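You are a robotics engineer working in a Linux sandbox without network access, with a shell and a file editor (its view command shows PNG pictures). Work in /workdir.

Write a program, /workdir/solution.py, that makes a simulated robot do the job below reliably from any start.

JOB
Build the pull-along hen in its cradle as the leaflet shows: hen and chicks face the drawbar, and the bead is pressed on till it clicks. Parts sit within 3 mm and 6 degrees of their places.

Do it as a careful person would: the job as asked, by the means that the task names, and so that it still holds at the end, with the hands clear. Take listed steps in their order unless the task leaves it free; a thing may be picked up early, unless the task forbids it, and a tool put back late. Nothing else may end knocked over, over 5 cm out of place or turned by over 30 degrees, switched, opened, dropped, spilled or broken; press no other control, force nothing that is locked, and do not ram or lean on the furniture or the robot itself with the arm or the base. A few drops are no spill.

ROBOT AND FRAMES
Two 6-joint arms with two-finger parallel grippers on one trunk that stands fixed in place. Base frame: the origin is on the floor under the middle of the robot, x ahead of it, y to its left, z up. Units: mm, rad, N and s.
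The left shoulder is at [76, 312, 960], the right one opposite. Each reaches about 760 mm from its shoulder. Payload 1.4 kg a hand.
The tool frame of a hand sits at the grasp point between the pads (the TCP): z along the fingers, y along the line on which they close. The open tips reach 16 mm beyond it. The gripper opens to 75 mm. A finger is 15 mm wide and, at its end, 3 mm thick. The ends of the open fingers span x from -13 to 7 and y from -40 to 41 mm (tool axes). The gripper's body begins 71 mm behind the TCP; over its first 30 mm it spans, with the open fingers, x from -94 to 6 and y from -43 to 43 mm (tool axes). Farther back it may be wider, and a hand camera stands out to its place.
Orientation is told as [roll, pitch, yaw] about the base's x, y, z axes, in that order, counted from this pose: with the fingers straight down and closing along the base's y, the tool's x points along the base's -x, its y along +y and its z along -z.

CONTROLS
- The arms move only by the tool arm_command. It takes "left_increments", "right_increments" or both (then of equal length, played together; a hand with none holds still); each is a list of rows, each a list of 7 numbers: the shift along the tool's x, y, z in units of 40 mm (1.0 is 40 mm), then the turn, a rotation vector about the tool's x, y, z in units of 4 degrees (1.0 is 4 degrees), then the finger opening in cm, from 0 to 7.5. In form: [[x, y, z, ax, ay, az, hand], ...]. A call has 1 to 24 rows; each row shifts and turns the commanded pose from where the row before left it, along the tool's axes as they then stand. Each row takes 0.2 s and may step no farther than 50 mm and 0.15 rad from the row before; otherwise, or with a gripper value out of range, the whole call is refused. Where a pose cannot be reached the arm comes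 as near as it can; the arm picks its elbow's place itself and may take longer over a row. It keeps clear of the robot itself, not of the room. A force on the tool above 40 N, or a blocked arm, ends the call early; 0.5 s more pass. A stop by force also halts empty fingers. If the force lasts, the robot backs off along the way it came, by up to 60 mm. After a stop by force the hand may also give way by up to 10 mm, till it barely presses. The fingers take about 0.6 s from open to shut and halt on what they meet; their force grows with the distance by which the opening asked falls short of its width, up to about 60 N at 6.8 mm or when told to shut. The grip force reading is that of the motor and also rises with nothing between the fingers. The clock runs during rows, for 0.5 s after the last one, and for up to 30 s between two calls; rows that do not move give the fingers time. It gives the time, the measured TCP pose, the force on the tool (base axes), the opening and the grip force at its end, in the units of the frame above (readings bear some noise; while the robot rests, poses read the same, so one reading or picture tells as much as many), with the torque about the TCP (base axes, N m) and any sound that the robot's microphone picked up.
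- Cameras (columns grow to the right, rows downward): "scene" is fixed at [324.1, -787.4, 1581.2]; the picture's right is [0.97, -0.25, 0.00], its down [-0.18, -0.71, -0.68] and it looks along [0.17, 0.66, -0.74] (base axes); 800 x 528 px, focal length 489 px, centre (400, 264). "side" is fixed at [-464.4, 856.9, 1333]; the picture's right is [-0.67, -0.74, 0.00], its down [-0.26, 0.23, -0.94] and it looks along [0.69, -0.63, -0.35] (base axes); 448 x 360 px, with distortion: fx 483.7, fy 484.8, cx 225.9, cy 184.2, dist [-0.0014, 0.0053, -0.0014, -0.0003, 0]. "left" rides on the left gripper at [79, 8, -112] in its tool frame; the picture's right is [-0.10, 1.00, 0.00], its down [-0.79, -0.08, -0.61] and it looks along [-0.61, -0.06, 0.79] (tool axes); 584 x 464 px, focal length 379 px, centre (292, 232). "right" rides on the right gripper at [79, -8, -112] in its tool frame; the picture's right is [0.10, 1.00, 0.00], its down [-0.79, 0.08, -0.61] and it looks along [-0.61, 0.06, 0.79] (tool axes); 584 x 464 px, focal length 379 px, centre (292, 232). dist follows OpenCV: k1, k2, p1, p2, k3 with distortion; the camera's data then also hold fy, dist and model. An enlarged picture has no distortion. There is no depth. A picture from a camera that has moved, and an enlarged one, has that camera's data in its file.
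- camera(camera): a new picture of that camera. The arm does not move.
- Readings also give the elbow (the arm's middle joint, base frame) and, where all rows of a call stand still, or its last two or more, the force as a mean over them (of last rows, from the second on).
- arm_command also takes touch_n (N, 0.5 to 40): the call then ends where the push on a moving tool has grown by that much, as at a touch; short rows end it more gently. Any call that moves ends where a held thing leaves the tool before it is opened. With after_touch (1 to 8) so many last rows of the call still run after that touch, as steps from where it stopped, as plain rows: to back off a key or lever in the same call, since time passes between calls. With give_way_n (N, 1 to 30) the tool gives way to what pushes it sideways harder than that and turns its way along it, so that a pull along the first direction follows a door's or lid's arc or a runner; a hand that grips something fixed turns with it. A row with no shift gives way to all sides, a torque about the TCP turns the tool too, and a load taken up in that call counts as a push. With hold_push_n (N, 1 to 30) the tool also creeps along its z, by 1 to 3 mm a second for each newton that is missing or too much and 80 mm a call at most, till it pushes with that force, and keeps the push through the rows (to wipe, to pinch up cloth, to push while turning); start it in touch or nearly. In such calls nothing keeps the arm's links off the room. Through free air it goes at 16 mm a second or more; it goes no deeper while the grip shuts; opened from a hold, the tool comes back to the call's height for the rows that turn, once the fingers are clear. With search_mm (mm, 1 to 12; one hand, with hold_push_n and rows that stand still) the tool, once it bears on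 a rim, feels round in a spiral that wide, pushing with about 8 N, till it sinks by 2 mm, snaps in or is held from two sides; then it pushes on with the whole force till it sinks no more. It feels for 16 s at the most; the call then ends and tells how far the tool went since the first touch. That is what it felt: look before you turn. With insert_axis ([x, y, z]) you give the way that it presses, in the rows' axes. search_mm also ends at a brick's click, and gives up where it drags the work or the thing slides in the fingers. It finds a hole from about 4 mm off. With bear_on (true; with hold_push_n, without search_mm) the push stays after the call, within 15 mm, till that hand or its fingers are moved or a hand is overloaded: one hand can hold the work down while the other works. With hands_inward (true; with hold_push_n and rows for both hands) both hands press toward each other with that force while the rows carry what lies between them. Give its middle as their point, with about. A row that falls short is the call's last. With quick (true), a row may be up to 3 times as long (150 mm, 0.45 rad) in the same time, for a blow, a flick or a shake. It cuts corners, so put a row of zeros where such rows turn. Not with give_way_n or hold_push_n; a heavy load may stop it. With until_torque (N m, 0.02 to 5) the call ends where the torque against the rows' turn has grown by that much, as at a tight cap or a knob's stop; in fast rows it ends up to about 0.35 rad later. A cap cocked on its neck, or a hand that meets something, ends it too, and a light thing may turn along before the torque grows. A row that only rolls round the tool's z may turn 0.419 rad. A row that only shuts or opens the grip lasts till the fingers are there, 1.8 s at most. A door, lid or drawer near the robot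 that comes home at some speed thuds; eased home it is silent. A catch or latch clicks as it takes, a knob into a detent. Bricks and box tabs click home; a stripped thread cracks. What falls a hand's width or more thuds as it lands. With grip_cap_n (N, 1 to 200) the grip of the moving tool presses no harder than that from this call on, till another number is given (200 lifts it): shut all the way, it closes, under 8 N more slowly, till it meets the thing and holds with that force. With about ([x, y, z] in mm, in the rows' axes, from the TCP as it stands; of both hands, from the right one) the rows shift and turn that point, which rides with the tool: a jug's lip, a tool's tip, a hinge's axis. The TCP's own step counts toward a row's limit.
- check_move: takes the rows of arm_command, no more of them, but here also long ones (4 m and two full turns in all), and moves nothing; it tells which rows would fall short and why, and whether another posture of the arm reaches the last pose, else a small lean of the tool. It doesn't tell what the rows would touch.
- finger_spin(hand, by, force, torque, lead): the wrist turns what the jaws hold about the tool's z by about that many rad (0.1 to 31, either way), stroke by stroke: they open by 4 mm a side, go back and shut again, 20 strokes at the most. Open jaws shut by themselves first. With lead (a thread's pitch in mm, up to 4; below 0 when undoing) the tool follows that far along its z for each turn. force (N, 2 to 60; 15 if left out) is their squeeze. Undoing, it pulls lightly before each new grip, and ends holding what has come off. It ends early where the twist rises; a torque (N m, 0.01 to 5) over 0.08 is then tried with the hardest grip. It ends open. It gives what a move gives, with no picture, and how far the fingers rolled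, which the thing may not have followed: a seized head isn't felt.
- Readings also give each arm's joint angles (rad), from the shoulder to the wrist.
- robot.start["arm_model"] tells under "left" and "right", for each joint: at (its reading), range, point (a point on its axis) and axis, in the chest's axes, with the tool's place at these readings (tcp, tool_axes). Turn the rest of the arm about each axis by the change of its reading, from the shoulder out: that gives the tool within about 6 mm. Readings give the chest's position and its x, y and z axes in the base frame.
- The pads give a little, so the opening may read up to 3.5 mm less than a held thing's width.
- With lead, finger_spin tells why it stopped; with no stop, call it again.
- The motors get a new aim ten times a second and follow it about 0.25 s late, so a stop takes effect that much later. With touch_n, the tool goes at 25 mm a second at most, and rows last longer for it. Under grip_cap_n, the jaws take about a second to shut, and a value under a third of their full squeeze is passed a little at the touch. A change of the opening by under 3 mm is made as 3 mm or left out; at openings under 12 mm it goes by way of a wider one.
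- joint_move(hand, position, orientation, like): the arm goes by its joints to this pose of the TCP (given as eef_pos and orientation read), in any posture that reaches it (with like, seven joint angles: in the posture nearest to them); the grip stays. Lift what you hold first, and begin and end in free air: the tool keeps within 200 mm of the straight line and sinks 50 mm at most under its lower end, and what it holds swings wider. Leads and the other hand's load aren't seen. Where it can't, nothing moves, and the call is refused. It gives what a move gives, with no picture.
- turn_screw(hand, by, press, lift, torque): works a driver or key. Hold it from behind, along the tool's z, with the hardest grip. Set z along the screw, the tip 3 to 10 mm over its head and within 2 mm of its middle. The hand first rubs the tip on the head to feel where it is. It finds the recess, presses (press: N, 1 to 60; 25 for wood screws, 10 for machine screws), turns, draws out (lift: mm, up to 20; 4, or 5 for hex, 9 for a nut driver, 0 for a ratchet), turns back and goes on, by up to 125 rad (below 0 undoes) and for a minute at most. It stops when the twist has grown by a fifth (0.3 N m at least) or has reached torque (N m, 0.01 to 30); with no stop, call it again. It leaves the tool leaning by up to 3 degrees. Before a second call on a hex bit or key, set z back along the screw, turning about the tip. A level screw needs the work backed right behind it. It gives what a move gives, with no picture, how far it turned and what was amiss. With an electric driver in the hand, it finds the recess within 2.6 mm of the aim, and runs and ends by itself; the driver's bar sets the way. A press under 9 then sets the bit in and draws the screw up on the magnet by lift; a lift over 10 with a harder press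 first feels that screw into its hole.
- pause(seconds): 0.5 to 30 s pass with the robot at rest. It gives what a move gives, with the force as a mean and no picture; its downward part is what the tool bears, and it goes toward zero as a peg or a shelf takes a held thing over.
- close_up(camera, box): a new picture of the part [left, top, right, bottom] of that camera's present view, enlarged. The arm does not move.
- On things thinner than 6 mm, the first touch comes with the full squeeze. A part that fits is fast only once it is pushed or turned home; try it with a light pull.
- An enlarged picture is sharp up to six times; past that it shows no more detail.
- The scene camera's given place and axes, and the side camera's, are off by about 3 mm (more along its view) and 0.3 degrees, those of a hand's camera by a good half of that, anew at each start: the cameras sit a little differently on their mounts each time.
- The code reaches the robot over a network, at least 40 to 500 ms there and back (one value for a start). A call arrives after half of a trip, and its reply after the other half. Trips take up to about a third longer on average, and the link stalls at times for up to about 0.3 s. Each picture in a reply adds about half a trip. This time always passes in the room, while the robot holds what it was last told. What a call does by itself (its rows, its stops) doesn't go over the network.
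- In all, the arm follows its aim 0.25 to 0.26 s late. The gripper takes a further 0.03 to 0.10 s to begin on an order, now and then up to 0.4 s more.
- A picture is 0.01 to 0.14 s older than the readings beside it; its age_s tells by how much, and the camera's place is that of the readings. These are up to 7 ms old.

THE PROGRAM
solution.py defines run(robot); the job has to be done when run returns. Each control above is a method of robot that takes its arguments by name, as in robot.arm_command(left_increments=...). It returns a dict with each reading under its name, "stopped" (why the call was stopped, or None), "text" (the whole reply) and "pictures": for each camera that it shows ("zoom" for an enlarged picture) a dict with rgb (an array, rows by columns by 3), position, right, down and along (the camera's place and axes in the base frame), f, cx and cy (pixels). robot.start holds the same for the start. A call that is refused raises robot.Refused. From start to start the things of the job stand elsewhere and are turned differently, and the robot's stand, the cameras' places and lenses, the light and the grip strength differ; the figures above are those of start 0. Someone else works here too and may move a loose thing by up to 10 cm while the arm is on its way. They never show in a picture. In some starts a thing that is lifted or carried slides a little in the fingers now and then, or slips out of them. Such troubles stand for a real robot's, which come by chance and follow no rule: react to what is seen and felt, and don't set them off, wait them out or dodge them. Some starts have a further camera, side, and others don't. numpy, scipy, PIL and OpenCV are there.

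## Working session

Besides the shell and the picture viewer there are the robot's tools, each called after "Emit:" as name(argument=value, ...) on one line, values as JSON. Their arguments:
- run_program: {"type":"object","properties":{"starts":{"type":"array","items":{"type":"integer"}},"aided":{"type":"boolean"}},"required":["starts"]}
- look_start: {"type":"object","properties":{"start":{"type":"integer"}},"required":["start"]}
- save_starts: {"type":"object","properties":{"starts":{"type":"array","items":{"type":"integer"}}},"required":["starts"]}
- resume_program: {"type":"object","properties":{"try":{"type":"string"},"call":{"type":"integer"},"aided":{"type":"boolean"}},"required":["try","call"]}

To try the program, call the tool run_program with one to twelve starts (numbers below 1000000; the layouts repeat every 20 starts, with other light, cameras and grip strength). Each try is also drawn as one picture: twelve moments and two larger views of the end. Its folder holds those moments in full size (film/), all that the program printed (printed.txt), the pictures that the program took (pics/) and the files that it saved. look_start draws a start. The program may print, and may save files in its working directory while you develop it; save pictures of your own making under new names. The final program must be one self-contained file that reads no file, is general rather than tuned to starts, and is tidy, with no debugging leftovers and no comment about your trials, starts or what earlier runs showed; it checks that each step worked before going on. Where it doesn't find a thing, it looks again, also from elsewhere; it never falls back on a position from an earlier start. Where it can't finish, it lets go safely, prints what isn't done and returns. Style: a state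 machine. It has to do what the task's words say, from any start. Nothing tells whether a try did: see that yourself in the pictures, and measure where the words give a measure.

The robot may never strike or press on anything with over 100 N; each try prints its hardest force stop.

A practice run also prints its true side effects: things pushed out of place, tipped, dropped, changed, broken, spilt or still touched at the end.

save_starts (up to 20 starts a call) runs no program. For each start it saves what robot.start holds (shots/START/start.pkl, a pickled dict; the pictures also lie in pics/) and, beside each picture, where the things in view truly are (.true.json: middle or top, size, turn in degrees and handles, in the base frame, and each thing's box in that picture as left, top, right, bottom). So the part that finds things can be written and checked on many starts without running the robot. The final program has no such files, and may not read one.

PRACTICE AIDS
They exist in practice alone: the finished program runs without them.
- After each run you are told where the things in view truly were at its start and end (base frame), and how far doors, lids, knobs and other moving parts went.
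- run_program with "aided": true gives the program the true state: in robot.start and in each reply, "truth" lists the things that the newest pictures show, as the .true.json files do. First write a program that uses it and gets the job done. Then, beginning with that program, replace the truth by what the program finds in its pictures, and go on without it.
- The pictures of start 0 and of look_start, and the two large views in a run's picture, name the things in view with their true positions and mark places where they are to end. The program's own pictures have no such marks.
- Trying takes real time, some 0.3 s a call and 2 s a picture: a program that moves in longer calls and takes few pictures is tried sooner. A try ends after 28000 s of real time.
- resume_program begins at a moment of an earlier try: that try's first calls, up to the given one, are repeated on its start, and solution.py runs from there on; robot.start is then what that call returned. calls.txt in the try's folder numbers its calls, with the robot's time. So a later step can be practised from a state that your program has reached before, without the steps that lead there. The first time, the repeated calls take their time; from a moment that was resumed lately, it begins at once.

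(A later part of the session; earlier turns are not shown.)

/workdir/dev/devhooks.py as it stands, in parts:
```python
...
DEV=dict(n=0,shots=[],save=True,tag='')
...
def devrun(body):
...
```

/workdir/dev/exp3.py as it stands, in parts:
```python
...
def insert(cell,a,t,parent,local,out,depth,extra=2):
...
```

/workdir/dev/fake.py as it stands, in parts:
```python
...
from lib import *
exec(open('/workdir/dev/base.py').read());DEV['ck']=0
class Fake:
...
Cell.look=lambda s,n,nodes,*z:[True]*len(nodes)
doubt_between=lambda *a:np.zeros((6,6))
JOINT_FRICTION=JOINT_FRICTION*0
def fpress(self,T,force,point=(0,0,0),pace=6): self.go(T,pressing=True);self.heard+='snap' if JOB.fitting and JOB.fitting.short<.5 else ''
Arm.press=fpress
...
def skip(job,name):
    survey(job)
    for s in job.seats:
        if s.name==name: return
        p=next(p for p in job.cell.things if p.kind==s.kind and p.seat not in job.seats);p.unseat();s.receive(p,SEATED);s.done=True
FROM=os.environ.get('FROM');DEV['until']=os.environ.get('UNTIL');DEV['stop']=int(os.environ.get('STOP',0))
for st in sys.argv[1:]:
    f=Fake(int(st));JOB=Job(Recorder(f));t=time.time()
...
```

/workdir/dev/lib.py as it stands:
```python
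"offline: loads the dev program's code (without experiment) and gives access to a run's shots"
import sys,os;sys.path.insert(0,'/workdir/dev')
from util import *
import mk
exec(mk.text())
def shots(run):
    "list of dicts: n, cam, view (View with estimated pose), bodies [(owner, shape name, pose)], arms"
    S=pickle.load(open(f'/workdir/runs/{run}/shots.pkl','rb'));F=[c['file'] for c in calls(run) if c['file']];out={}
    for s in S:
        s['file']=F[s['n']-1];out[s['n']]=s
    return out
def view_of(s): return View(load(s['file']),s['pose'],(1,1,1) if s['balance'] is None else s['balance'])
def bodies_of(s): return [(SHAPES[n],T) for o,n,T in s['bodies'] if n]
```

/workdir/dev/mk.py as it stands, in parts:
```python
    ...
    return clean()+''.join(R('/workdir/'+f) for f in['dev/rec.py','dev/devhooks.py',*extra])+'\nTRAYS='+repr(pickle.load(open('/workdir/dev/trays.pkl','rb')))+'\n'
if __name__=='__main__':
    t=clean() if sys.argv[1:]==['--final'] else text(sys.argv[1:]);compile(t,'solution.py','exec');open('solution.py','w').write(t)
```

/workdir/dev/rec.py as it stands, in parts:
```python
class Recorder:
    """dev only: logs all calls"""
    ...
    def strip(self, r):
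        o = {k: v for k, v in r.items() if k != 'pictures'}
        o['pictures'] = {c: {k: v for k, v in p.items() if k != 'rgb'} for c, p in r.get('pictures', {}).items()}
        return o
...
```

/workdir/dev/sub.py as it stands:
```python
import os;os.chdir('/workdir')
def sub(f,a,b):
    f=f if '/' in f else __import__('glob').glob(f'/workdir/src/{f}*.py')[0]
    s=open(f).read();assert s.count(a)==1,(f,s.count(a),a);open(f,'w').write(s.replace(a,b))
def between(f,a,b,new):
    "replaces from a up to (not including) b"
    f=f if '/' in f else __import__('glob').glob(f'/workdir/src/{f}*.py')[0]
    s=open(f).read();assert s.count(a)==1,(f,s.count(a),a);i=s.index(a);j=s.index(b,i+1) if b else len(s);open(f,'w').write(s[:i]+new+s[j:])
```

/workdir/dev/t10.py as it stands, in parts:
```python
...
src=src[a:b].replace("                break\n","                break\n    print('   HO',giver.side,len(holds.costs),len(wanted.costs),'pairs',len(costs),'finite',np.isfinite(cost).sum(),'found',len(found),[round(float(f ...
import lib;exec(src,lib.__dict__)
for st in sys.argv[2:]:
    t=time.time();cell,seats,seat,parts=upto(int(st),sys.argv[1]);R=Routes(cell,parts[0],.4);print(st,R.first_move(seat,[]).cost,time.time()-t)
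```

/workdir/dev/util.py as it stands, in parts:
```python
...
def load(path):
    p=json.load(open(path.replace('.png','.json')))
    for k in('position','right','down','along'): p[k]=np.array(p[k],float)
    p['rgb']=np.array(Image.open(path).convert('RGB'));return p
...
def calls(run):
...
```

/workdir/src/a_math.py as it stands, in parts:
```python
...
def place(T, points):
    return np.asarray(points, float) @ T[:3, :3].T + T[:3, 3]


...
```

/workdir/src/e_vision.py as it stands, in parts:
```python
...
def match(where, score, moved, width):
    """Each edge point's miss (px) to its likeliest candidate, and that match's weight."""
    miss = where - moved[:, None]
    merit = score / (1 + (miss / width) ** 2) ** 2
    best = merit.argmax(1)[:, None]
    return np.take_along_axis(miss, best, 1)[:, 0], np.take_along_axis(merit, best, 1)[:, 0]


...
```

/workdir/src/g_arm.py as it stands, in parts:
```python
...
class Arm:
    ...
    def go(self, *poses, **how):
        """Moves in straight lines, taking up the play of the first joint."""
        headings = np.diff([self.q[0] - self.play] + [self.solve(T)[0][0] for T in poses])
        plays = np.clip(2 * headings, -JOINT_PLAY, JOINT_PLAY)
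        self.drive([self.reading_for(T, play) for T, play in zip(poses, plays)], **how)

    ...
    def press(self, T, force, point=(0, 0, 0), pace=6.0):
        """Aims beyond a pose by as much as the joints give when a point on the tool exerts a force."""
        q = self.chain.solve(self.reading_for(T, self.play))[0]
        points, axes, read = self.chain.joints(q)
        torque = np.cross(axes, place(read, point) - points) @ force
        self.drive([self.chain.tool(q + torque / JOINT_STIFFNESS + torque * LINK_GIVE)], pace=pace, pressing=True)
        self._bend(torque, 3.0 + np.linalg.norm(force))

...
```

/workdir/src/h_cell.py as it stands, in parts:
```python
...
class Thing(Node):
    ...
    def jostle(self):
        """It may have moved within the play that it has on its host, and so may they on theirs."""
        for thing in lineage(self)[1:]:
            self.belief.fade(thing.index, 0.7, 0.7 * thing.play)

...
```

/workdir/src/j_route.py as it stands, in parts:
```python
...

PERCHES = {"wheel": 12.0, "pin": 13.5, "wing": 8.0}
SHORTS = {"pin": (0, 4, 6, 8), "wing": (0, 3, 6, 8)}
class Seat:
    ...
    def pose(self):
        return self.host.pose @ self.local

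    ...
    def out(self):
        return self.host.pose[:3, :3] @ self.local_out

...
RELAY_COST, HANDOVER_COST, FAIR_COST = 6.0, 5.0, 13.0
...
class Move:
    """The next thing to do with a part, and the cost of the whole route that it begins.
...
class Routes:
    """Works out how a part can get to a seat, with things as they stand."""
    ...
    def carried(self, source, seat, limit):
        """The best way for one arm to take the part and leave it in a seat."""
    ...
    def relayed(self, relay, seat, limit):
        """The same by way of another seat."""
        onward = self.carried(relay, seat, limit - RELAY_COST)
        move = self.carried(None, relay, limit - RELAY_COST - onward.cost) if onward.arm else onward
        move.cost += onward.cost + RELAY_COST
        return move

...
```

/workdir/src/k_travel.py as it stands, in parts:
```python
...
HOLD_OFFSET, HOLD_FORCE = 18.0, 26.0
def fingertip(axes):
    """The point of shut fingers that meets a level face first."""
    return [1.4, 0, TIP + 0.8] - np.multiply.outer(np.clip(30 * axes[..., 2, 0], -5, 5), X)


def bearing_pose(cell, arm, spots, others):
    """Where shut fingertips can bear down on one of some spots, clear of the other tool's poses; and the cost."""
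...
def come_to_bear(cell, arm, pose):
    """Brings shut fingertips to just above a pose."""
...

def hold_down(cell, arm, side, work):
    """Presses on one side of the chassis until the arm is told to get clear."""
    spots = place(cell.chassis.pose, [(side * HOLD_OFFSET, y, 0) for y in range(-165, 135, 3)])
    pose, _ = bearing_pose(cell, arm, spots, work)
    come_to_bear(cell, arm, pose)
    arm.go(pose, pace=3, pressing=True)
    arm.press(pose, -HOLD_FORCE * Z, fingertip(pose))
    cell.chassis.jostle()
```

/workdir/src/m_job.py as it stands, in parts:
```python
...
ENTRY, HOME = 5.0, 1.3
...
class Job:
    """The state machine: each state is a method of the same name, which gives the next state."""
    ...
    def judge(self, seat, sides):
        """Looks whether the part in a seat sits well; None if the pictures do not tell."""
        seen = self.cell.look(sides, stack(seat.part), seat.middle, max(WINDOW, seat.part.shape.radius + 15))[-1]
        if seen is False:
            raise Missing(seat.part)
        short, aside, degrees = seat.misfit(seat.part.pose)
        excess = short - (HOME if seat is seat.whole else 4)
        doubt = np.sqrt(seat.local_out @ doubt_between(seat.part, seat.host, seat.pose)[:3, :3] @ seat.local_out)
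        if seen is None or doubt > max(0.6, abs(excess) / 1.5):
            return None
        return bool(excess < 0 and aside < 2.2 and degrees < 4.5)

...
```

```bash
cd /workdir && grep -v "^== " /tmp/f0.txt | sed -E 's/ +/ /g' | cut -c1-150 | sed -n '18,40p'; cat src/b_kin.py | sed -n 1,70p
```

```text
 advance F 1.5 -> [ 0.21 0.45 -0.09 0.08 0.03 0.13] read [0.4 0.5 0.1]
 watch [ 0.21 0.45 -0.09 0.08 0.03 0.13] hold [0. 0. 0. 0. 0. 0.] ch [0. 0. 0.]
 judge front left wheel True [0. 0. 0. 0. 0. 0.]
 -> rear right wheel right cost 3.7 grip w 55.8 dir [ 0.45 0.19 -0.87]
 # settle right 1 calls miss [1.03 1.61 1.13]
 # settle right 3 calls miss [ 0.19 -0.66 -0.59]
 in hand [0. 0. 0. 0. 0. 0.] gap 54.1 width 55.8
 -> rear right wheel right cost 2.3 put rear right wheel [ 0. 0. 0. -12. 0. 0.]
 watch [54.86 16.17 11.15 1.36 -2.48 -1.27] hold [0. 0. 0. 0. 0. 0.] ch [0. 0. 0.]
 # settle right 0 calls miss [-0.63 0.78 -0.77]
 watch [47.97 0.82 -0.81 -0.14 0.19 0.19] hold [0. 0. 0. 0. 0. 0.] ch [0. 0. 0.]
ENTER: the right hand does not get to its place
 -> rear right wheel right cost 4.8 put rear right wheel [0. 0. 0. 0. 0. 0.]
 watch [56.2 -0.76 -0.03 -0.08 -0.03 -0.19] hold [0. 0. 0. 0. 0. 0.] ch [0. 0. 0.]
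 # settle right 3 calls miss [-1.61 -0.86 -2.41]
 watch [46.99 -0.87 -2.51 -0.24 0.49 -0.03] hold [0. 0. 0. 0. 0. 0.] ch [0. 0. 0.]
ENTER: the right hand does not get to its place
 -> rear right wheel right cost 7.3 put rear right wheel [0. 0. 0. 0. 0. 0.]
 watch [55.96 0.66 -0.1 0.34 0.05 0.02] hold [0. 0. 0. 0. 0. 0.] ch [0. 0. 0.]
 # settle right 3 calls miss [-1.83 0.45 -2.44]
 watch [46.77 0.49 -2.56 0.17 0.56 0.18] hold [0. 0. 0. 0. 0. 0.] ch [0. 0. 0.]
ENTER: the right hand does not get to its place
 -> rear right wheel right cost 9.8 put rear right wheel [0. 0. 0. 0. 0. 0.]


# ---------------------------------------------------------------- kinematics

HAND_DOWN = np.diag([-1.0, 1.0, -1.0])
UPPER_ARM, FOREARM, WRIST_LINK = 264.0, 252.24, 74.0
SHOULDER_OUT, ELBOW_ZERO = 20.0, 0.2402
TCP_FROM_WRIST = np.array([44.0, 0.0, 166.3])
JOINT_RANGE = np.array([[-2.583, 3.019], [-1.535, 2.059], [0.035, 3.054],
                        [-1.535, 1.535], [0.2, 2.94], [-2.059, 2.059]])


def tool_axes(direction, closing):
    """Tool axes with the fingers along a direction, closing as near as may be along another."""
    z = unit(direction)
    y = unit(closing - z * (np.asarray(closing) @ z))
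    return np.column_stack([np.cross(y, z), y, z])


class Chain:
    """The links of one arm: joint angles to tool pose and back."""

    def __init__(self, side, foot):
        self.sign = 1.0 if side == "left" else -1.0
        self.foot = np.asarray(foot, float)

    def joints(self, q):
        """A point on each joint's axis, the axes, and the tool's frame."""
        c, s = np.cos(q[0]), -self.sign * np.sin(q[0])
        out, across = np.array([c, s, 0.0]), np.array([-s, c, 0.0])
        pitch = q[1] + q[2] + q[3]
        upper, fore, link, fifth = (out * np.sin(a) + Z * np.cos(a) for a in
                                    (q[1], q[1] + q[2] - ELBOW_ZERO, pitch, pitch + np.pi / 2))
        shoulder = self.foot + SHOULDER_OUT * out
        elbow = shoulder + UPPER_ARM * upper
        bend = elbow + FOREARM * fore
        wrist = bend + WRIST_LINK * link
        z = link * np.sin(q[4]) - self.sign * across * np.cos(q[4])
        y = link * np.cos(q[4]) * self.sign + across * np.sin(q[4])
        c, s = np.cos(q[5]), -self.sign * np.sin(q[5])
        R = np.column_stack([fifth * c + y * s, y * c - fifth * s, z])
        return (np.array([self.foot, shoulder, elbow, bend, wrist, wrist]),
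                np.array([-self.sign * Z, across, across, across, -self.sign * fifth, -self.sign * z]),
                frame(wrist + R @ TCP_FROM_WRIST, R))

    def tool(self, q):
        return self.joints(q)[2]

    def solve(self, T, zeros=0.0):
        """Joint angles for tool poses, and the room (mm) left to the nearest limit."""
        x, y, z = T[..., :3, 0], T[..., :3, 1], T[..., :3, 2]
        wrist = T[..., :3, 3] - T[..., :3, :3] @ TCP_FROM_WRIST - self.foot
        heading = np.arctan2(wrist[..., 1], wrist[..., 0])
        c, s = np.cos(heading), np.sin(heading)
        x_out, y_out, z_out, reach = (v[..., 0] * c + v[..., 1] * s for v in (x, y, z, wrist))
        pitch = np.arctan2(z_out, z[..., 2]) % (2 * np.pi)
        r = reach - SHOULDER_OUT - WRIST_LINK * np.sin(pitch)
        h = wrist[..., 2] - WRIST_LINK * np.cos(pitch)
        span = np.hypot(r, h)
        elbow = np.arccos(np.clip((span ** 2 - UPPER_ARM ** 2 - FOREARM ** 2)
                                  / (2 * UPPER_ARM * FOREARM), -1, 1))
        upper = np.arctan2(r, h) - np.arctan2(FOREARM * np.sin(elbow),
                                              UPPER_ARM + FOREARM * np.cos(elbow))
        roll = np.arctan2(y[..., 2] * np.sin(pitch) - y_out * np.cos(pitch),
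                          x_out * np.cos(pitch) - x[..., 2] * np.sin(pitch))
        lean = np.arccos(np.clip(self.sign * (z[..., 0] * s - z[..., 1] * c), -1, 1))
        q = np.stack([-self.sign * heading, upper, elbow + ELBOW_ZERO,
                      pitch - upper - elbow - ELBOW_ZERO, lean, -self.sign * roll], -1) - zeros
        slack = np.minimum(q - JOINT_RANGE[:, 0], JOINT_RANGE[:, 1] - q)
        return q, np.minimum(UPPER_ARM + FOREARM - span, 110 * slack.min(-1))
```

```bash
cd /workdir && python3 - <<'EOF'
import sys;sys.path.insert(0,'/workdir/dev')
from sub import *
sub('/workdir/dev/fake.py','JOINT_FRICTION=JOINT_FRICTION*0\n','JOINT_FRICTION[:]=0\n')
sub('/workdir/dev/fake.py','doubt_between=lambda','import lib\nlib.doubt_between=lambda')
EOF
cd dev && (time timeout 550 python3 fake.py 0 > /tmp/f0.txt 2>&1); grep -v "^    #\|^== \|watch\|advance\|judge\|in hand\|bear" /tmp/f0.txt | sed -E 's/ +/ /g' | cut -c1-100 | grep -v "grip w.*\]$" | tail -90
```

```text
 -> rear right wheel left cost 9.3 put front left wheel PERCH [ 0. 0. 0. -12. 0. 0.]
 -> rear right wheel right cost 2.3 put rear right wheel [ 0. 0. 0. -12. 0. 0.]
 -> rear left wheel left cost 1.4 put rear left wheel [ 0. 0. 0. -60. 0. 0.]
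 -> front right wheel left cost 6.5 put front right wheel [0. 0. 0. 0. 0. 0.]
 -> front left wheel left cost 0.5 put front left wheel [ 0. 0. 0. -12. 0. 0.]
 -> rear right linchpin left cost 10.7 put front left linchpin PERCH [0. 0. 0. 0. 0. 0.]
REACH: the left hand has no room to press
REACH: the left hand has no room to press
REACH: the left hand has no room to press
REACH: the left hand has no room to press
REACH: the left hand has no room to press
REACH: the left hand has no room to press
REACH: the left hand has no room to press
REACH: the left hand has no room to press
Not done: rear right linchpin, rear left linchpin, front right linchpin, front left linchpin, drawba
START 0 rows 905 calls 195 cpu 78 setbacks 8
real	1m18.682s
user	1m16.079s
sys	0m2.503s
```

```bash
cd /workdir && grep -v "^    #\|^== \|watch\|advance\|judge\|in hand" /tmp/f0.txt | sed -E 's/ +/ /g' | cut -c1-120 | tail -22 | head -21; dev/l 033 130 | grep -e "->.*cost" -e bear | awk '!/bear/ || NR%3==0' | head -40; cat src/a_math.py | sed -n 1,105p | grep -A4 "def strides"
```

```text
 -> front left wheel left cost 1.5 grip w 55.8 dir [ 0.63 0.21 -0.74]
 -> front left wheel left cost 0.5 put front left wheel [ 0. 0. 0. -12. 0. 0.]
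 -> rear right linchpin left cost 11.1 grip w 13.0 dir [ 0.34 0.11 -0.93]
 -> rear right linchpin left cost 10.7 put front left linchpin PERCH [0. 0. 0. 0. 0. 0.]
 -> rear right linchpin right cost 4.4 grip w 13.0 dir [ 0.33 0.15 -0.93]
REACH: the left hand has no room to press
 -> rear right linchpin right cost 4.9 grip w 13.0 dir [ 0.35 -0.07 -0.93]
REACH: the left hand has no room to press
 -> rear right linchpin right cost 7.2 grip w 13.0 dir [ 0.33 0.24 -0.91]
REACH: the left hand has no room to press
 -> rear right linchpin right cost 7.6 grip w 13.0 dir [ 0.33 -0.24 -0.91]
REACH: the left hand has no room to press
 -> rear right linchpin right cost 8.1 grip w 13.0 dir [ 0.41 0. -0.91]
REACH: the left hand has no room to press
 -> rear right linchpin right cost 9.8 grip w 13.0 dir [ 0.24 0.27 -0.93]
REACH: the left hand has no room to press
 -> rear right linchpin right cost 10.5 grip w 13.0 dir [ 0.33 -0.24 -0.91]
REACH: the left hand has no room to press
 -> rear right linchpin right cost 11.8 grip w 13.0 dir [ 0.2 0.35 -0.91]
REACH: the left hand has no room to press
Not done: rear right linchpin, rear left linchpin, front right linchpin, front left linchpin, drawbar, bead, hen, right 
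 -> rear right linchpin right cost 9.5 grip w 13.0 dir [0.4 0.6 -0.6]
 -> rear right linchpin right cost 11.1 put rear right linchpin [0 0 8. -1.5 2.1 -71.9]
 bear left 26.0 miss [-2.2 1. -1.5] z 795.0 dir [0.2 -0.1 -0.9]
 bear right 12.0 miss [-2.3 -2.1 -0.8] z 810.9 dir [0.2 0.1 -0.9]
 -> rear left linchpin left cost 3.3 grip w 13.0 dir [0.8 0 -0.5]
 -> rear left linchpin left cost 1.5 put rear left linchpin [0 0 0 0 0 -36.]
 -> front right linchpin left cost 8.6 grip w 13.0 dir [0.6 0 -0.7]
 -> front right linchpin left cost 7.0 put front right linchpin [0 0 6. 0 0 -12.]
 bear left 5.0 miss [1.4 -0.7 0.9] z 811.9 dir [0.5 -0.2 -0.7]
 bear left 17.0 miss [-0.1 1.4 -1.9] z 809.1 dir [0.5 -0.2 -0.7]
 -> front left linchpin left cost 2.0 grip w 13.0 dir [0.4 0 -0.8]
 -> front left linchpin left cost 0.8 put front left linchpin [0 0 0 0 0 -24.]
 -> drawbar left cost 4.4 grip w 25.2 dir [0.1 -0.3 -0.9]
def strides(tools, others):
    """Roughly how far a hand goes between tool poses."""
    turned = np.linalg.norm(tools[..., :3, :3] - others[..., :3, :3], axis=(-1, -2))
    return np.linalg.norm(tools[..., :3, 3] - others[..., :3, 3], axis=-1) + 60 * turned
```

```bash
cd /workdir && dev/l 033 130 | grep -e "->.*put" -e advance -e "watch" -e judge | sed -E 's/ hold.*ch/ ch/' | awk '/put rear left linchpin/{f=1} f' | head -24; dev/l 024 130 | grep -e "->.*linch" | head
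```

```text
 -> rear left linchpin left cost 1.5 put rear left linchpin [0 0 0 0 0 -36.]
 watch [-1.4 -1.3 46.5 0 0.6 -0.2] ch [0.4 1.3 0]
 watch [1.8 0.1 26.2 -0.3 -0.4 0.2] ch [0.3 1.3 0]
 watch [2.0 0.3 26.4 -0.2 -0.3 0.1] ch [0 1.1 0]
 advance F 2.0 -> [0.3 0.9 16.0 0 -0.2 -0.2] read [-2.3 3.7 5.5]
 watch [-0.2 0.2 16.3 -0.1 0.1 -0.1] ch [0.2 1.0 0]
 advance F 1.5 -> [1.2 2.0 15.6 0 -0.3 0.2] read [-5.7 6.3 5.6]
 advance F 3 -> [1.2 0.5 14.9 0 -0.5 0] read [-3.9 7.2 5.6]
 advance F 5 -> [0.8 0.1 14.4 0.1 -0.4 0] read [-1.2 3.8 6.8]
 advance F 8 -> [1.2 0.2 13.6 -0.4 -0.7 0.3] read [0.7 -2.6 11.3]
 advance F 12 -> [0.2 0.3 11.7 0.4 -0.2 -0.2] read [-4.1 3.7 13.6]
 advance F 12 -> [0.3 0.6 9.6 0.3 -0.3 -0.1] read [-0.9 1.1 15.]
 advance F 12 -> [0.3 0.7 7.0 0.2 -0.3 -0.1] read [-3.4 3.5 12.6]
 advance F 12 -> [0.5 0.5 6.0 0.4 -0.2 -0.1] read [-3.9 5. 14.5]
 advance F 17 -> [-0.8 0 0.1 -0.1 0 -0.2] read [2.4 -2.4 16.5]
 watch [-1.1 0.2 -0.6 0 0.3 0.4] ch [0 0 0]
 judge rear left linchpin True [-0.1 -0.2 -0.4 -1.0 0.1 0]
 -> front right linchpin left cost 7.0 put front right linchpin [0 0 6. 0 0 -12.]
 watch [13.5 8.4 40.9 -2.6 -2.7 1.9] ch [0.3 0.2 0]
 watch [0.1 0.3 24.6 0 0.3 0.2] ch [0.2 0 0]
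 watch [0 0.5 24.2 0 0.4 0.3] ch [-0.1 -0.1 0]
 advance F 2.0 -> [0.6 -0.4 14.6 -0.2 -0.3 -0.3] read [-3.1 1.8 3.4]
 watch [0.4 -0.9 15.8 -0.3 -0.7 -0.4] ch [0.2 0 0]
 advance F 1.5 -> [0.9 -0.7 14.4 -0.1 -0.3 -0.3] read [-6.8 5. 4.1]
 -> rear right linchpin right cost 6.8 grip w 13.0 dir [0.4 0.6 -0.6]
 -> rear right linchpin right cost 6.3 put rear right linchpin [0 0 8. 0 0 -72.]
 -> rear left linchpin left cost 3.1 grip w 13.0 dir [0.8 0 -0.5]
 -> rear left linchpin left cost 1.6 put rear left linchpin [0 0 0 0 0 -36.]
 -> front right linchpin left cost 6.1 grip w 13.0 dir [0.7 0 -0.7]
 -> front right linchpin left cost 5.0 put front right linchpin [0 0 6. 0 0 -12.]
 -> front left linchpin left cost 1.9 grip w 13.0 dir [0.4 0 -0.8]
 -> front left linchpin left cost 0.6 put front left linchpin [0 0 0 0 0 -24.]
```

```bash
cd /workdir/dev && sed -i 's/^FROM=os.environ/if __name__=="__main__":\n  FROM=os.environ/; s/^for st in sys.argv\[1:\]:/  for st in sys.argv[1:]:/' fake.py && tail -8 fake.py && cat > t12.py <<'EOF'
src=open('/workdir/dev/fake.py').read();exec(src[:src.index('if __name__')])
import io,contextlib
for st in range(20):
    f=Fake(st);JOB=Job(Recorder(f))
    with contextlib.redirect_stdout(io.StringIO()): skip(JOB,'rear right linchpin')
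    seat=JOB.seats[4];out=[]
    for p in JOB.cell.things:
        if p.kind=='pin': out.append((p.pose[:2,3].round().tolist(),round(Routes(JOB.cell,p,.4).carried(None,seat,np.inf).cost,1)))
    print(st,min(out,key=lambda o:(o[1],np.hypot(o[0][0]-60,o[0][1]+300))),flush=True)
EOF
time python3 t12.py
```

```text
        if s.name==name: return
        p=next(p for p in job.cell.things if p.kind==s.kind and p.seat not in job.seats);p.unseat();s.receive(p,SEATED);s.done=True
if __name__=="__main__":
  FROM=os.environ.get('FROM');DEV['until']=os.environ.get('UNTIL');DEV['stop']=int(os.environ.get('STOP',0))
  for st in sys.argv[1:]:
    f=Fake(int(st));JOB=Job(Recorder(f));t=time.time()
    if FROM: skip(JOB,FROM)
    JOB.run(State.CHOOSE if FROM else State.SURVEY);print('START',st,'rows',f.rows,'calls',f.calls,'cpu',round(time.time()-t),'setbacks',sum(JOB.setbacks.values()),flush=True)
0 ([543.0, 200.0], np.float64(12.9))
1 ([514.0, 151.0], np.float64(8.8))
2 ([561.0, 205.0], inf)
3 ([468.0, 224.0], np.float64(9.7))
4 ([517.0, 180.0], np.float64(9.6))
5 ([493.0, 202.0], np.float64(9.6))
6 ([526.0, 178.0], np.float64(10.0))
7 ([478.0, 130.0], np.float64(7.6))
8 ([603.0, 141.0], inf)
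9 ([539.0, 143.0], np.float64(9.2))
10 ([499.0, 125.0], np.float64(8.1))
11 ([545.0, 218.0], inf)
12 ([547.0, 221.0], inf)
13 ([540.0, 130.0], np.float64(8.8))
14 ([562.0, 158.0], np.float64(10.9))
15 ([476.0, 172.0], np.float64(8.4))
16 ([507.0, 225.0], np.float64(11.9))
17 ([530.0, 217.0], np.float64(14.1))
18 ([467.0, 226.0], np.float64(9.8))
19 ([527.0, 122.0], np.float64(8.5))
real	0m49.400s
user	0m47.371s
sys	0m1.494s
```

```bash
cd /workdir && cat > /tmp/e.py <<'EOF'
import sys;sys.path.insert(0,'/workdir/dev')
from sub import *
sub('j_','"pin": 13.5','"pin": 15.0')
between('k_','def hold_down(',None,'''def holding_pose(cell, arm, side, work):
    """Where an arm can press on one side of the chassis while the other works; None if nowhere."""
    spots = place(cell.chassis.pose, [(side * HOLD_OFFSET, y, 0) for y in range(-165, 135, 3)])
    return bearing_pose(cell, arm, spots, work)[0]


def hold_down(cell, arm, side, work):
    """Presses on one side of the chassis until the arm is told to get clear."""
    pose = holding_pose(cell, arm, side, work)
    come_to_bear(cell, arm, pose)
    arm.go(pose, pace=3, pressing=True)
    arm.press(pose, -HOLD_FORCE * Z, fingertip(pose))
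    cell.chassis.jostle()
''')
sub('j_','''        move = self.carried(None, relay, limit - RELAY_COST - onward.cost) if onward.arm else onward
''','''        if not onward.arm or relay.hold and holding_pose(
                self.cell, onward.arm.other, -relay.hold, [relay.pose @ onward.grip]) is None:
            return Move()
        move = self.carried(None, relay, limit - RELAY_COST - onward.cost)
''')
sub('m_','''        excess = short - (HOME if seat is seat.whole else 4)
''','''        loose = 1 if seat is seat.whole else 3
        excess = short - loose * HOME
''')
sub('m_','aside < 2.2 and degrees < 4.5)','aside < 2.2 * loose and degrees < 4.5 * loose)')
EOF
python3 /tmp/e.py; ls runs/033*/ ; cat runs/033*/printed.txt | head -5 | cut -c1-200; cd dev; (FROM="rear right linchpin" UNTIL="rear left linchpin" python3 fake.py 2 8 11 12 0 > /tmp/f0.txt 2>&1);  grep -v "^    #\|^== \|watch\|advance\|judge\|in hand\|bear\|Not done" /tmp/f0.txt | sed -E 's/ +/ /g' | cut -c1-100 | tail -50
```

```text
calls.pkl
calls.txt
ck
film
film.png
log.txt
pics
printed.txt
shots.pkl
solution.py
 -> rear right linchpin left cost 12.1 grip w 13.0 dir [ 0.82 -0.16 -0.54]
 -> rear right linchpin left cost 11.0 put rear left linchpin PERCH [ 0. 0. 0. 0. 0. -12.]
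 -> rear right linchpin right cost 4.2 grip w 13.0 dir [ 0.35 0.07 -0.93]
 -> rear right linchpin right cost 3.0 put rear right linchpin [ 0. 0. 0. 0. 0. -12.]
 -> rear left linchpin left cost 3.4 grip w 13.0 dir [ 0.87 0.02 -0.5 ]
START 2 rows 367 calls 71 cpu 18 setbacks 0
 -> rear right linchpin left cost 12.1 grip w 13.0 dir [ 0.83 -0.14 -0.54]
 -> rear right linchpin left cost 11.0 put rear left linchpin PERCH [0. 0. 0. 0. 0. 0.]
 -> rear right linchpin right cost 4.2 grip w 13.0 dir [ 0.35 0.07 -0.93]
 -> rear right linchpin right cost 3.0 put rear right linchpin [ 0. 0. 0. 0. 0. -12.]
 -> rear left linchpin right cost 3.1 grip w 13.0 dir [ 0.78 0.38 -0.5 ]
START 8 rows 366 calls 71 cpu 18 setbacks 0
 -> rear right linchpin left cost 12.1 grip w 13.0 dir [ 0.84 0.07 -0.54]
 -> rear right linchpin left cost 11.0 put rear left linchpin PERCH [ 0. 0. 0. 0. 0. -36.]
 -> rear right linchpin right cost 4.2 grip w 13.0 dir [ 0.35 0.07 -0.93]
 -> rear right linchpin right cost 3.0 put rear right linchpin [ 0. 0. 0. 0. 0. -12.]
 -> rear left linchpin right cost 3.4 grip w 13.0 dir [ 0.52 0.69 -0.5 ]
START 11 rows 371 calls 71 cpu 18 setbacks 0
 -> rear right linchpin left cost 12.1 grip w 13.0 dir [ 0.84 -0.02 -0.54]
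 -> rear right linchpin left cost 11.0 put rear left linchpin PERCH [ 0. 0. 0. 0. 0. -36.]
 -> rear right linchpin right cost 4.2 grip w 13.0 dir [ 0.35 0.07 -0.93]
 -> rear right linchpin right cost 3.0 put rear right linchpin [ 0. 0. 0. 0. 0. -12.]
 -> rear left linchpin left cost 3.4 grip w 13.0 dir [ 0.87 -0.03 -0.5 ]
START 12 rows 391 calls 72 cpu 18 setbacks 0
 -> rear right linchpin right cost 12.0 grip w 13.0 dir [ 0.5 0.71 -0.5 ]
 -> rear right linchpin right cost 12.4 put rear right linchpin PERCH [ 0. 0. 0. 0. 0. -36.]
 -> rear right linchpin right cost 4.5 grip w 13.0 dir [ 0.4 0.08 -0.91]
 -> rear right linchpin right cost 3.0 put rear right linchpin [ 0. 0. 0. 0. 0. -12.]
 -> rear left linchpin left cost 3.4 grip w 13.0 dir [ 0.86 -0.08 -0.5 ]
START 0 rows 359 calls 69 cpu 18 setbacks 0
```

```bash
cd /workdir && cat > dev/s.py <<'EOF'
"python3 dev/s.py RUN : setbacks of every try of a run"
import sys,glob,re
for d in sorted(glob.glob(f'/workdir/runs/{sys.argv[1]}*')):
    try: L=open(d+'/log.txt').read().split('\n')
    except OSError: L=open(d+'/printed.txt').read().split('\n')
    head='';out=[];last=None
    for l in L:
        m=re.match(r'== (\w+) \[(.*)\] call (\d+) pic (\d+) cpu (\d+)',l)
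        if m: last=m
        elif re.match(r'[A-Z_]+: ',l): out.append(f"  {last[3] if last else ''}/p{last[4] if last else ''} [{last[2] if last else ''}] {l[:110]}")
        elif 'thud' in l.lower() or 'Error' in l or 'MISSING' in l or l.startswith('TRUE'): out.append(f'  {last[3] if last else ""} '+l.strip()[:200])
        elif l.startswith(('Not done','The hen')): head=l[:60]
    print(d.split('/')[-1],head,f'calls {last[3]} pics {last[4]} cpu {last[5]}' if last else '');print('\n'.join(out[:int(sys.argv[2]) if len(sys.argv)>2 else 14]))
EOF
cat > dev/full.py <<'EOF'
DEV['stop']=5
run=devrun(lambda robot:Job(robot).run())
EOF
dev/b full
```

```text
(no output)
```

Emit:
run_program(starts=[0,1,2,8], aided=true)

```text
start 0: the program ran to its end; ended at 1505 s after 1067 calls; force stops 0; side effects: toy bead is still touched; picture: runs/034_start0/film.png
truly, at the start (base frame, mm): red wheel middle [576.0, 337.0, 773.0], turned -71.0 degrees; walnut linchpin middle [497.0, 337.0, 763.0], turned -71.0 degrees; red wheel middle [606.0, 248.0, 773.0], turned -71.0 degrees; walnut linchpin middle [512.0, 291.0, 763.0], turned -71.0 degrees; red wheel middle [642.0, 359.0, 773.0], turned -71.0 degrees; walnut linchpin middle [527.0, 246.0, 763.0], turned -71.0 degrees; red wheel middle [672.0, 270.0, 773.0], turned -71.0 degrees; walnut linchpin middle [543.0, 200.0, 763.0], turned -71.0 degrees; walnut drawbar middle [389.0, 251.0, 745.0], turned -100.0 degrees; wooden hen middle [636.0, -454.0, 816.0], turned -99.0 degrees; walnut wing middle [488.0, -427.0, 764.0], turned -99.0 degrees; walnut wing middle [477.0, -503.0, 764.0], turned -99.0 degrees; red comb middle [499.0, -362.0, 768.0], turned -99.0 degrees; teal tail feather middle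 [574.0, -368.0, 786.0], turned -99.0 degrees; orange tail feather middle [562.0, -441.0, 784.0], turned -99.0 degrees; blue tail feather middle [551.0, -513.0, 776.0], turned -99.0 degrees
truly, at the end (base frame, mm): red wheel middle [507.0, -208.0, 785.0], turned -91.0 degrees; walnut linchpin middle [490.0, 8.0, 790.0], turned -78.0 degrees; red wheel middle [590.0, -209.0, 785.0], turned -91.0 degrees; walnut linchpin middle [486.0, -208.0, 791.0], turned -79.0 degrees; red wheel middle [592.0, 7.0, 785.0], turned -91.0 degrees; walnut linchpin middle [613.0, 6.0, 790.0], turned -68.0 degrees; red wheel middle [510.0, 8.0, 785.0], turned -91.0 degrees; walnut linchpin middle [610.0, -210.0, 790.0], turned -112.0 degrees; walnut drawbar middle [552.0, 73.0, 802.0], turned -91.0 degrees; wooden hen middle [636.0, -454.0, 816.0], turned -99.0 degrees; walnut wing middle [488.0, -427.0, 764.0], turned -99.0 degrees; walnut wing middle [477.0, -503.0, 764.0], turned -99.0 degrees; red comb middle [499.0, -362.0, 768.0], turned -99.0 degrees; teal tail feather middle [574.0, -368.0, 786.0], turned -99.0 degrees; orange tail feather middle [562.0, -441.0, 784.0], turned -99.0 degrees; blue tail feather middle [551.0, -513.0, 776.0], turned -99.0 degrees

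start 1: the program ran to its end; ended at 1737 s after 1203 calls; force stops 0; side effects: none; picture: runs/034_start1/film.png
truly, at the start (base frame, mm): red wheel middle [579.0, 276.0, 773.0], turned -85.0 degrees; walnut linchpin middle [502.0, 295.0, 763.0], turned -85.0 degrees; red wheel middle [586.0, 182.0, 773.0], turned -85.0 degrees; walnut linchpin middle [506.0, 247.0, 763.0], turned -85.0 degrees; red wheel middle [649.0, 281.0, 773.0], turned -85.0 degrees; walnut linchpin middle [510.0, 199.0, 763.0], turned -85.0 degrees; red wheel middle [656.0, 188.0, 773.0], turned -85.0 degrees; walnut linchpin middle [514.0, 151.0, 763.0], turned -85.0 degrees; walnut drawbar middle [379.0, 311.0, 745.0], turned -60.0 degrees; wooden hen middle [657.0, -399.0, 816.0], turned -88.0 degrees; walnut wing middle [507.0, -401.0, 764.0], turned -88.0 degrees; walnut wing middle [510.0, -477.0, 764.0], turned -88.0 degrees; red comb middle [505.0, -335.0, 768.0], turned -88.0 degrees; teal tail feather middle [579.0, -327.0, 786.0], turned -88.0 degrees; orange tail feather middle [582.0, -400.0, 784.0], turned -88.0 degrees; blue tail feather middle [584.0, -474.0, 776.0], turned -88.0 degrees
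truly, at the end (base frame, mm): red wheel middle [508.0, -208.0, 785.0], turned -90.0 degrees; walnut linchpin middle [488.0, 7.0, 790.0], turned -89.0 degrees; red wheel middle [590.0, -209.0, 785.0], turned -90.0 degrees; walnut linchpin middle [611.0, 7.0, 790.0], turned -77.0 degrees; red wheel middle [591.0, 8.0, 785.0], turned -90.0 degrees; walnut linchpin middle [487.0, -208.0, 791.0], turned -135.0 degrees; red wheel middle [508.0, 8.0, 785.0], turned -90.0 degrees; walnut linchpin middle [611.0, -208.0, 790.0], turned -127.0 degrees; walnut drawbar middle [549.0, 74.0, 802.0], turned -90.0 degrees; wooden hen middle [550.0, -27.0, 850.0], turned -90.0 degrees; walnut wing middle [565.0, -31.0, 843.0], turned -90.0 degrees; walnut wing middle [534.0, -32.0, 843.0], turned -90.0 degrees; red comb middle [550.0, 6.0, 924.0], turned -90.0 degrees; teal tail feather middle [550.0, -46.0, 898.0], turned -90.0 degrees; orange tail feather middle [550.0, -69.0, 896.0], turned -90.0 degrees; blue tail feather middle [550.0, -93.0, 888.0], turned -90.0 degrees

start 2: the program ran to its end; ended at 1888 s after 1305 calls; force stops 0; side effects: toy wheel3 is still touched; picture: runs/034_start2/film.png
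truly, at the start (base frame, mm): red wheel middle [633.0, 325.0, 773.0], turned -89.0 degrees; walnut linchpin middle [558.0, 349.0, 763.0], turned -89.0 degrees; red wheel middle [636.0, 232.0, 773.0], turned -89.0 degrees; walnut linchpin middle [559.0, 301.0, 763.0], turned -89.0 degrees; red wheel middle [703.0, 327.0, 773.0], turned -89.0 degrees; walnut linchpin middle [560.0, 253.0, 763.0], turned -89.0 degrees; red wheel middle [706.0, 233.0, 773.0], turned -89.0 degrees; walnut linchpin middle [561.0, 205.0, 763.0], turned -89.0 degrees; walnut drawbar middle [451.0, 236.0, 745.0], turned -91.0 degrees; wooden hen middle [633.0, -471.0, 816.0], turned -94.0 degrees; walnut wing middle [483.0, -458.0, 764.0], turned -94.0 degrees; walnut wing middle [478.0, -534.0, 764.0], turned -94.0 degrees; red comb middle [488.0, -392.0, 768.0], turned -94.0 degrees; teal tail feather middle [563.0, -391.0, 786.0], turned -94.0 degrees; orange tail feather middle [558.0, -464.0, 784.0], turned -94.0 degrees; blue tail feather middle [553.0, -538.0, 776.0], turned -94.0 degrees
truly, at the end (base frame, mm): red wheel middle [511.0, -209.0, 789.0], turned -84.0 degrees; walnut linchpin middle [486.0, 6.0, 799.0], turned -114.0 degrees; red wheel middle [593.0, -208.0, 785.0], turned -87.0 degrees; walnut linchpin middle [490.0, -209.0, 796.0], turned -101.0 degrees; red wheel middle [590.0, 8.0, 788.0], turned -89.0 degrees; walnut linchpin middle [611.0, 9.0, 792.0], turned -89.0 degrees; red wheel middle [503.0, 8.0, 793.0], turned -87.0 degrees; walnut linchpin middle [614.0, -207.0, 789.0], turned -111.0 degrees; walnut drawbar middle [549.0, 74.0, 808.0], turned -90.0 degrees; wooden hen middle [553.0, -28.0, 854.0], turned -89.0 degrees; walnut wing middle [568.0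, -32.0, 846.0], turned -89.0 degrees; walnut wing middle [537.0, -32.0, 848.0], turned -89.0 degrees; red comb middle [556.0, 4.0, 929.0], turned -89.0 degrees; teal tail feather middle [555.0, -47.0, 901.0], turned -89.0 degrees; orange tail feather middle [556.0, -70.0, 899.0], turned -89.0 degrees; blue tail feather middle [556.0, -94.0, 891.0], turned -89.0 degrees

start 8: the program ran to its end; ended at 1392 s after 916 calls; force stops 2, the hardest at 42 N; side effects: none; picture: runs/034_start8/film.png
truly, at the start (base frame, mm): red wheel middle [647.0, 275.0, 773.0], turned -76.0 degrees; walnut linchpin middle [568.0, 281.0, 763.0], turned -76.0 degrees; red wheel middle [670.0, 184.0, 773.0], turned -76.0 degrees; walnut linchpin middle [580.0, 235.0, 763.0], turned -76.0 degrees; red wheel middle [714.0, 292.0, 773.0], turned -76.0 degrees; walnut linchpin middle [591.0, 188.0, 763.0], turned -76.0 degrees; red wheel middle [738.0, 201.0, 773.0], turned -76.0 degrees; walnut linchpin middle [603.0, 141.0, 763.0], turned -76.0 degrees; walnut drawbar middle [462.0, 344.0, 745.0], turned -121.0 degrees; wooden hen middle [598.0, -393.0, 816.0], turned -83.0 degrees; walnut wing middle [448.0, -407.0, 764.0], turned -83.0 degrees; walnut wing middle [457.0, -483.0, 764.0], turned -83.0 degrees; red comb middle [441.0, -342.0, 768.0], turned -83.0 degrees; teal tail feather middle [514.0, -327.0, 786.0], turned -83.0 degrees; orange tail feather middle [523.0, -400.0, 784.0], turned -83.0 degrees; blue tail feather middle [531.0, -473.0, 776.0], turned -83.0 degrees
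truly, at the end (base frame, mm): red wheel middle [510.0, -209.0, 785.0], turned -89.0 degrees; walnut linchpin middle [611.0, 8.0, 790.0], turned -78.0 degrees; red wheel middle [592.0, -208.0, 785.0], turned -89.0 degrees; walnut linchpin middle [489.0, -209.0, 790.0], turned -80.0 degrees; red wheel middle [590.0, 8.0, 785.0], turned -89.0 degrees; walnut linchpin middle [613.0, -208.0, 791.0], turned -113.0 degrees; red wheel middle [507.0, 7.0, 785.0], turned -89.0 degrees; walnut linchpin middle [487.0, 7.0, 790.0], turned -54.0 degrees; walnut drawbar middle [548.0, 74.0, 802.0], turned -89.0 degrees; wooden hen middle [550.0, -28.0, 850.0], turned -89.0 degrees; walnut wing middle [565.0, -31.0, 843.0], turned -89.0 degrees; red comb middle [441.0, -342.0, 768.0], turned -83.0 degrees; teal tail feather middle [514.0, -327.0, 786.0], turned -83.0 degrees; orange tail feather middle [523.0, -400.0, 784.0], turned -83.0 degrees; blue tail feather middle [532.0, -473.0, 776.0], turned -83.0 degrees; wooden chick middle [371.0, -353.0, 778.0], turned -83.0 degrees
```

```bash
cd /workdir && python3 dev/s.py 034
```

```text
034_start0 Not done: bead, hen, right wing, left wing, blue feather, or calls 1067 pics 355 cpu 214
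  715/p213 [bead] ENTER: the bead does not go in
  778/p239 [bead] ENTER: the bead does not go in
  885/p281 [bead] ENTER: the bead does not go in
  951/p307 [bead] ENTER: the bead does not go in
  1061/p353 [bead] ENTER: the bead does not go in
034_start1 The hen is built. calls 1200 pics 382 cpu 290

034_start2 Not done: front left wheel calls 1305 pics 394 cpu 345
  264/p89 [front left wheel] CHECK: the front left wheel does not sit well
  432/p133 [rear right linchpin] ENTER: the pin does not go in
  842/p242 [right wing] SQUEEZE: the left hand does not get to its place
  1279/p381 [] INSPECT: the wheel is not where it was
  1304/p394 [front left wheel] APPROACH: the left arm has no clear way
034_start8 Not done: right wing, left wing, blue feather, orange feathe calls 915 pics 255 cpu 199
  377/p122 [rear right linchpin] ENTER: the pin does not go in
  452/p140 [rear right linchpin] ENTER: the pin does not go in
  488/p149 [rear right linchpin] PUSH: the right arm was stopped: stopped in row 7 (right hand): the arm was blocked (hand on something outside
  880/p253 [right wing] SQUEEZE: the left arm was stopped: stopped in row 1 (left hand): the force on the tool passed its limit at 42 
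  899/p254 [right wing] SQUEEZE: the left arm was stopped: stopped in row 1 (left hand): the force on the tool passed its limit at 40 
```

```bash
cd /workdir && python3 - <<'EOF'
import pickle,glob,time
for d in sorted(glob.glob('runs/034*')):
    L=pickle.load(open(d+'/calls.pkl','rb'))[1:]
    f=lambda t:time.strftime('%H:%M:%S',time.gmtime(t))
    pic=[l[2]['wall'] for l in L if l[2]['pictures']];oth=[l[2]['wall'] for l in L if not l[2]['pictures']]
    print(d,f(L[0][2]['clock']),f(L[-1][2]['clock']),len(pic),round(sum(pic)),len(oth),round(sum(oth)))
EOF
dev/l 034_start0 150 | awk '/-> bead/{f=1} f' | grep -v "^ *CHECKP" | head -50
```

```text
runs/034_start0 11:10:49 11:46:43 355 258 712 1648
runs/034_start1 11:10:54 11:50:00 382 225 821 1794
runs/034_start2 11:10:54 11:53:26 394 202 911 1974
runs/034_start8 11:10:54 11:41:29 255 160 661 1446
 -> bead right cost 14.6 grip w 22.4 dir [0.5 -0.2 -0.7]
 in hand [0.6 0 0.3 0 0 -0.1] gap 21.1 width 22.4
 -> bead left cost 13.1 grip w 22.4 dir [-1. 0 0] MEET
 in hand [1.0 -0.1 3.1 0 4.2 0] gap 21.1 width 22.4
 -> bead right cost 23.9 grip w 22.4 dir [-0.2 0.8 -0.5] MEET
 in hand [1.2 -0.2 1.3 -0.8 0.5 0.7] gap 21.2 width 22.4
 -> bead left cost 12.5 grip w 22.4 dir [0.3 -0.9 -0.1] MEET
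 in hand [3.2 -0.3 4.7 -1.0 -8.7 0.5] gap 21.2 width 22.4
 -> bead right cost 23.7 grip w 22.4 dir [0 0.9 -0.3] MEET
 in hand [0.9 0.2 0.6 1.2 1.4 -0.7] gap 21.2 width 22.4
 -> bead left cost 11.9 grip w 22.4 dir [-0.3 -0.9 0.1] MEET
 in hand [-1.3 0 4.0 1.8 2.9 -1.6] gap 21.1 width 22.4
 -> bead right cost 23.8 grip w 22.4 dir [-0.5 0.6 0.4] MEET
 in hand [-0.1 0.1 0 0 0.1 0] gap 21.3 width 22.4
 -> bead left cost 11.2 grip w 22.4 dir [0.7 -0.5 -0.3] MEET
 in hand [2.1 0.6 -0.3 -0.5 0.9 0] gap 20.5 width 22.4
 -> bead left cost 1.7 put bead [0 0 0 0 0 -144.]
 watch [-4.2 7.2 36. -0.1 0 0.4] hold [0 0 -0.1 0.1 0 0] ch [0 -0.6 0]
 watch [-0.1 -0.6 14.9 0 0.2 -0.1] hold [0.1 0 -0.3 0.1 0.2 0] ch [0.1 -0.4 0]
 advance F 0 -> [-0.6 0.3 11.2 0 0 0] read [-8.8 3.9 11.5]
 watch [0 -0.7 12.7 -0.3 0 0] hold [0.1 -0.1 -0.4 0.2 0.2 0] ch [0.1 0.1 0]
 watch [-1.0 1.4 13.7 0 0.3 -0.1] hold [0.1 -0.1 -0.4 0 0.4 0] ch [0.1 0 0]
 advance F 0 -> [0 0.3 11.1 -0.1 -0.5 0] read [0.1 1.5 15.2]
 watch [0 0.4 12.9 -0.1 -0.8 0.6] hold [0.2 0 -0.2 0.1 0.2 0.1] ch [0 -0.1 0]
 watch [0.7 -1.6 13.6 0 0 0.3] hold [0.4 0 -0.1 0.3 0.2 0.2] ch [0 0 0]
 advance F 0 -> [1.1 -0.9 11.5 -0.3 0.1 -0.1] read [0.2 0.2 15.7]
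 watch [1.2 -1.8 12.9 -0.6 0.2 0.1] hold [0.6 0 -0.2 0.3 0.4 0.3] ch [0 0.8 0]
 watch [-1.0 1.6 14.5 0 0.2 0] hold [1.0 0.1 0 0.1 0.5 0.2] ch [0 0.6 0]
 advance F 0 -> [-1.2 0.5 10.7 0.3 -0.2 -0.1] read [-0.3 2.5 17.2]
 watch [-0.1 0.2 12.4 -0.2 0 -0.1] hold [1.2 -0.1 -0.1 0 0.8 0] ch [0 0.2 0]
 watch [0.3 0.3 13.6 -0.1 0.1 0.1] hold [1.4 -0.1 -0.1 -0.1 0.8 0.1] ch [0 0.3 0]
 advance F 0 -> [0.4 0.2 11.4 -0.2 -0.3 0] read [-0.3 0.2 14.2]
 watch [0.6 -0.3 12.8 -0.4 -0.4 0.2] hold [1.6 -0.3 -0.2 0 0.8 0.2] ch [0 0.2 0]
 watch [-0.1 0.1 13.3 0.4 -0.2 0.1] hold [1.8 -0.5 -0.3 0.1 0.7 0.1] ch [-0.2 0.3 0]
 advance F 0 -> [0 -0.3 10.6 0 -0.2 -0.2] read [-1.9 2.9 17.5]
 watch [0.4 -0.6 12.3 -0.3 -0.6 0] hold [1.9 -0.7 -0.3 0 0.5 0.1] ch [0 0.2 0]
ENTER: the bead does not go in
 -> bead left cost 1.7 put bead [0 0 0 0 0 48.]
 watch [12.7 -10.6 19.7 0.3 -2.9 5.2] hold [-0.1 0 0 0 0.2 0] ch [-0.1 0.8 0]
 watch [0.2 1.7 14.0 -0.1 -0.1 0.2] hold [0 0 0 -0.1 0 0] ch [-0.2 0.7 0]
 advance F 0 -> [0.9 1.5 10.9 0.1 -0.2 -0.1] read [-2.2 0.9 11.1]
 watch [1.2 1.5 12.1 0.1 -0.5 0.2] hold [-0.2 0 0 0 0.3 0.1] ch [-0.1 0.5 0]
 watch [0.3 0.7 16.1 0 -0.2 0.2] hold [-0.1 0 0.1 0 0.1 0.1] ch [-0.2 0.7 0]
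 advance F 0 -> [0.9 0.7 11.1 0.1 0 0] read [-6.5 2.7 11.3]
 watch [0.6 -0.5 12.0 -0.1 -0.1 0.2] hold [-0.4 0 0.1 -0.1 0.3 0.2] ch [0 1.2 0]
 watch [1.4 0.7 13.1 0 0.1 0.1] hold [-0.2 -0.1 0 -0.1 0.1 0.1] ch [-0.1 0.9 0]
 advance F 0 -> [1.4 0.5 10.8 0.2 -0.2 -0.1] read [-2.8 1.2 13.8]
 watch [1.9 0.8 12.0 0 -0.6 0.3] hold [-0.3 0 0.1 -0.2 0.2 0.3] ch [-0.1 0.8 0]
 watch [-0.9 -0.2 13. 0 0.2 0.1] hold [-0.2 0 0 -0.3 0 0.4] ch [-0.2 0.8 0]
 advance F 0 -> [-0.3 0.7 10.8 0.2 -0.3 0] read [-6.9 3.2 12.1]
```

```bash
cd /workdir && grep -n "found" runs/034_start0/log.txt | cut -c1-300; grep "^== .*bead" runs/034_start0/log.txt | awk '{print $2,$5,$7}' | head -32 | tr '\n' ';'; cat dev/show.py; ls runs/034_start0/pics | sed -n '1,3p'
```

```text
58:   found [('cradle', [549.3, -102.2, 796.8], np.float64(-0.2)), ('tray1', [575.8, 335.3, 739.8], np.float64(18.5)), ('tray2', [633.9, -456.2, 740.1], np.float64(-9.1)), ('bar', [384.8, 231.1, 740.0], np.float64(-10.3)), ('bead', [399.9, 60.9, 752.8], np.float64(-20.9))]
reach 504 144;grasp 508 145;route 519 147;reach 519 147;grasp 525 149;route 537 153;reach 537 153;grasp 544 155;route 556 159;reach 556 159;grasp 564 161;route 576 165;reach 576 165;grasp 582 167;route 595 171;reach 595 171;grasp 602 173;route 614 177;reach 614 177;grasp 621 179;route 633 183;reach 633 183;grasp 639 185;route 652 189;approach 652 189;line_up 659 191;enter 661 193;line_up 667 195;enter 670 197;line_up 678 199;enter 681 201;line_up 690 203;"python3 show.py run out cols scale n[:u0,v0,u1,v1][r] ... ; r = raw"
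from lib import *
run,out,cols,s=sys.argv[1],sys.argv[2],int(sys.argv[3]),float(sys.argv[4]);S=shots(run);ims=[]
for a in sys.argv[5:]:
    raw=a.endswith('r');a=a.rstrip('r').split(':');sh=S[int(a[0])];v=view_of(sh)
    im=overlay(v,bodies_of(sh),s,[] if raw else None)
    if a[1:]:
        u0,v0,u1,v1=[int(float(x)*s) for x in a[1].split(',')];im=im[v0:v1,u0:u1].copy()
    cv2.putText(im,f"{a[0]} {sh['cam']}",(4,14),0,.5,(255,255,0),1);ims.append(im)
tile(ims,cols,out)
000_left.json
000_left.png
000_right.json
```

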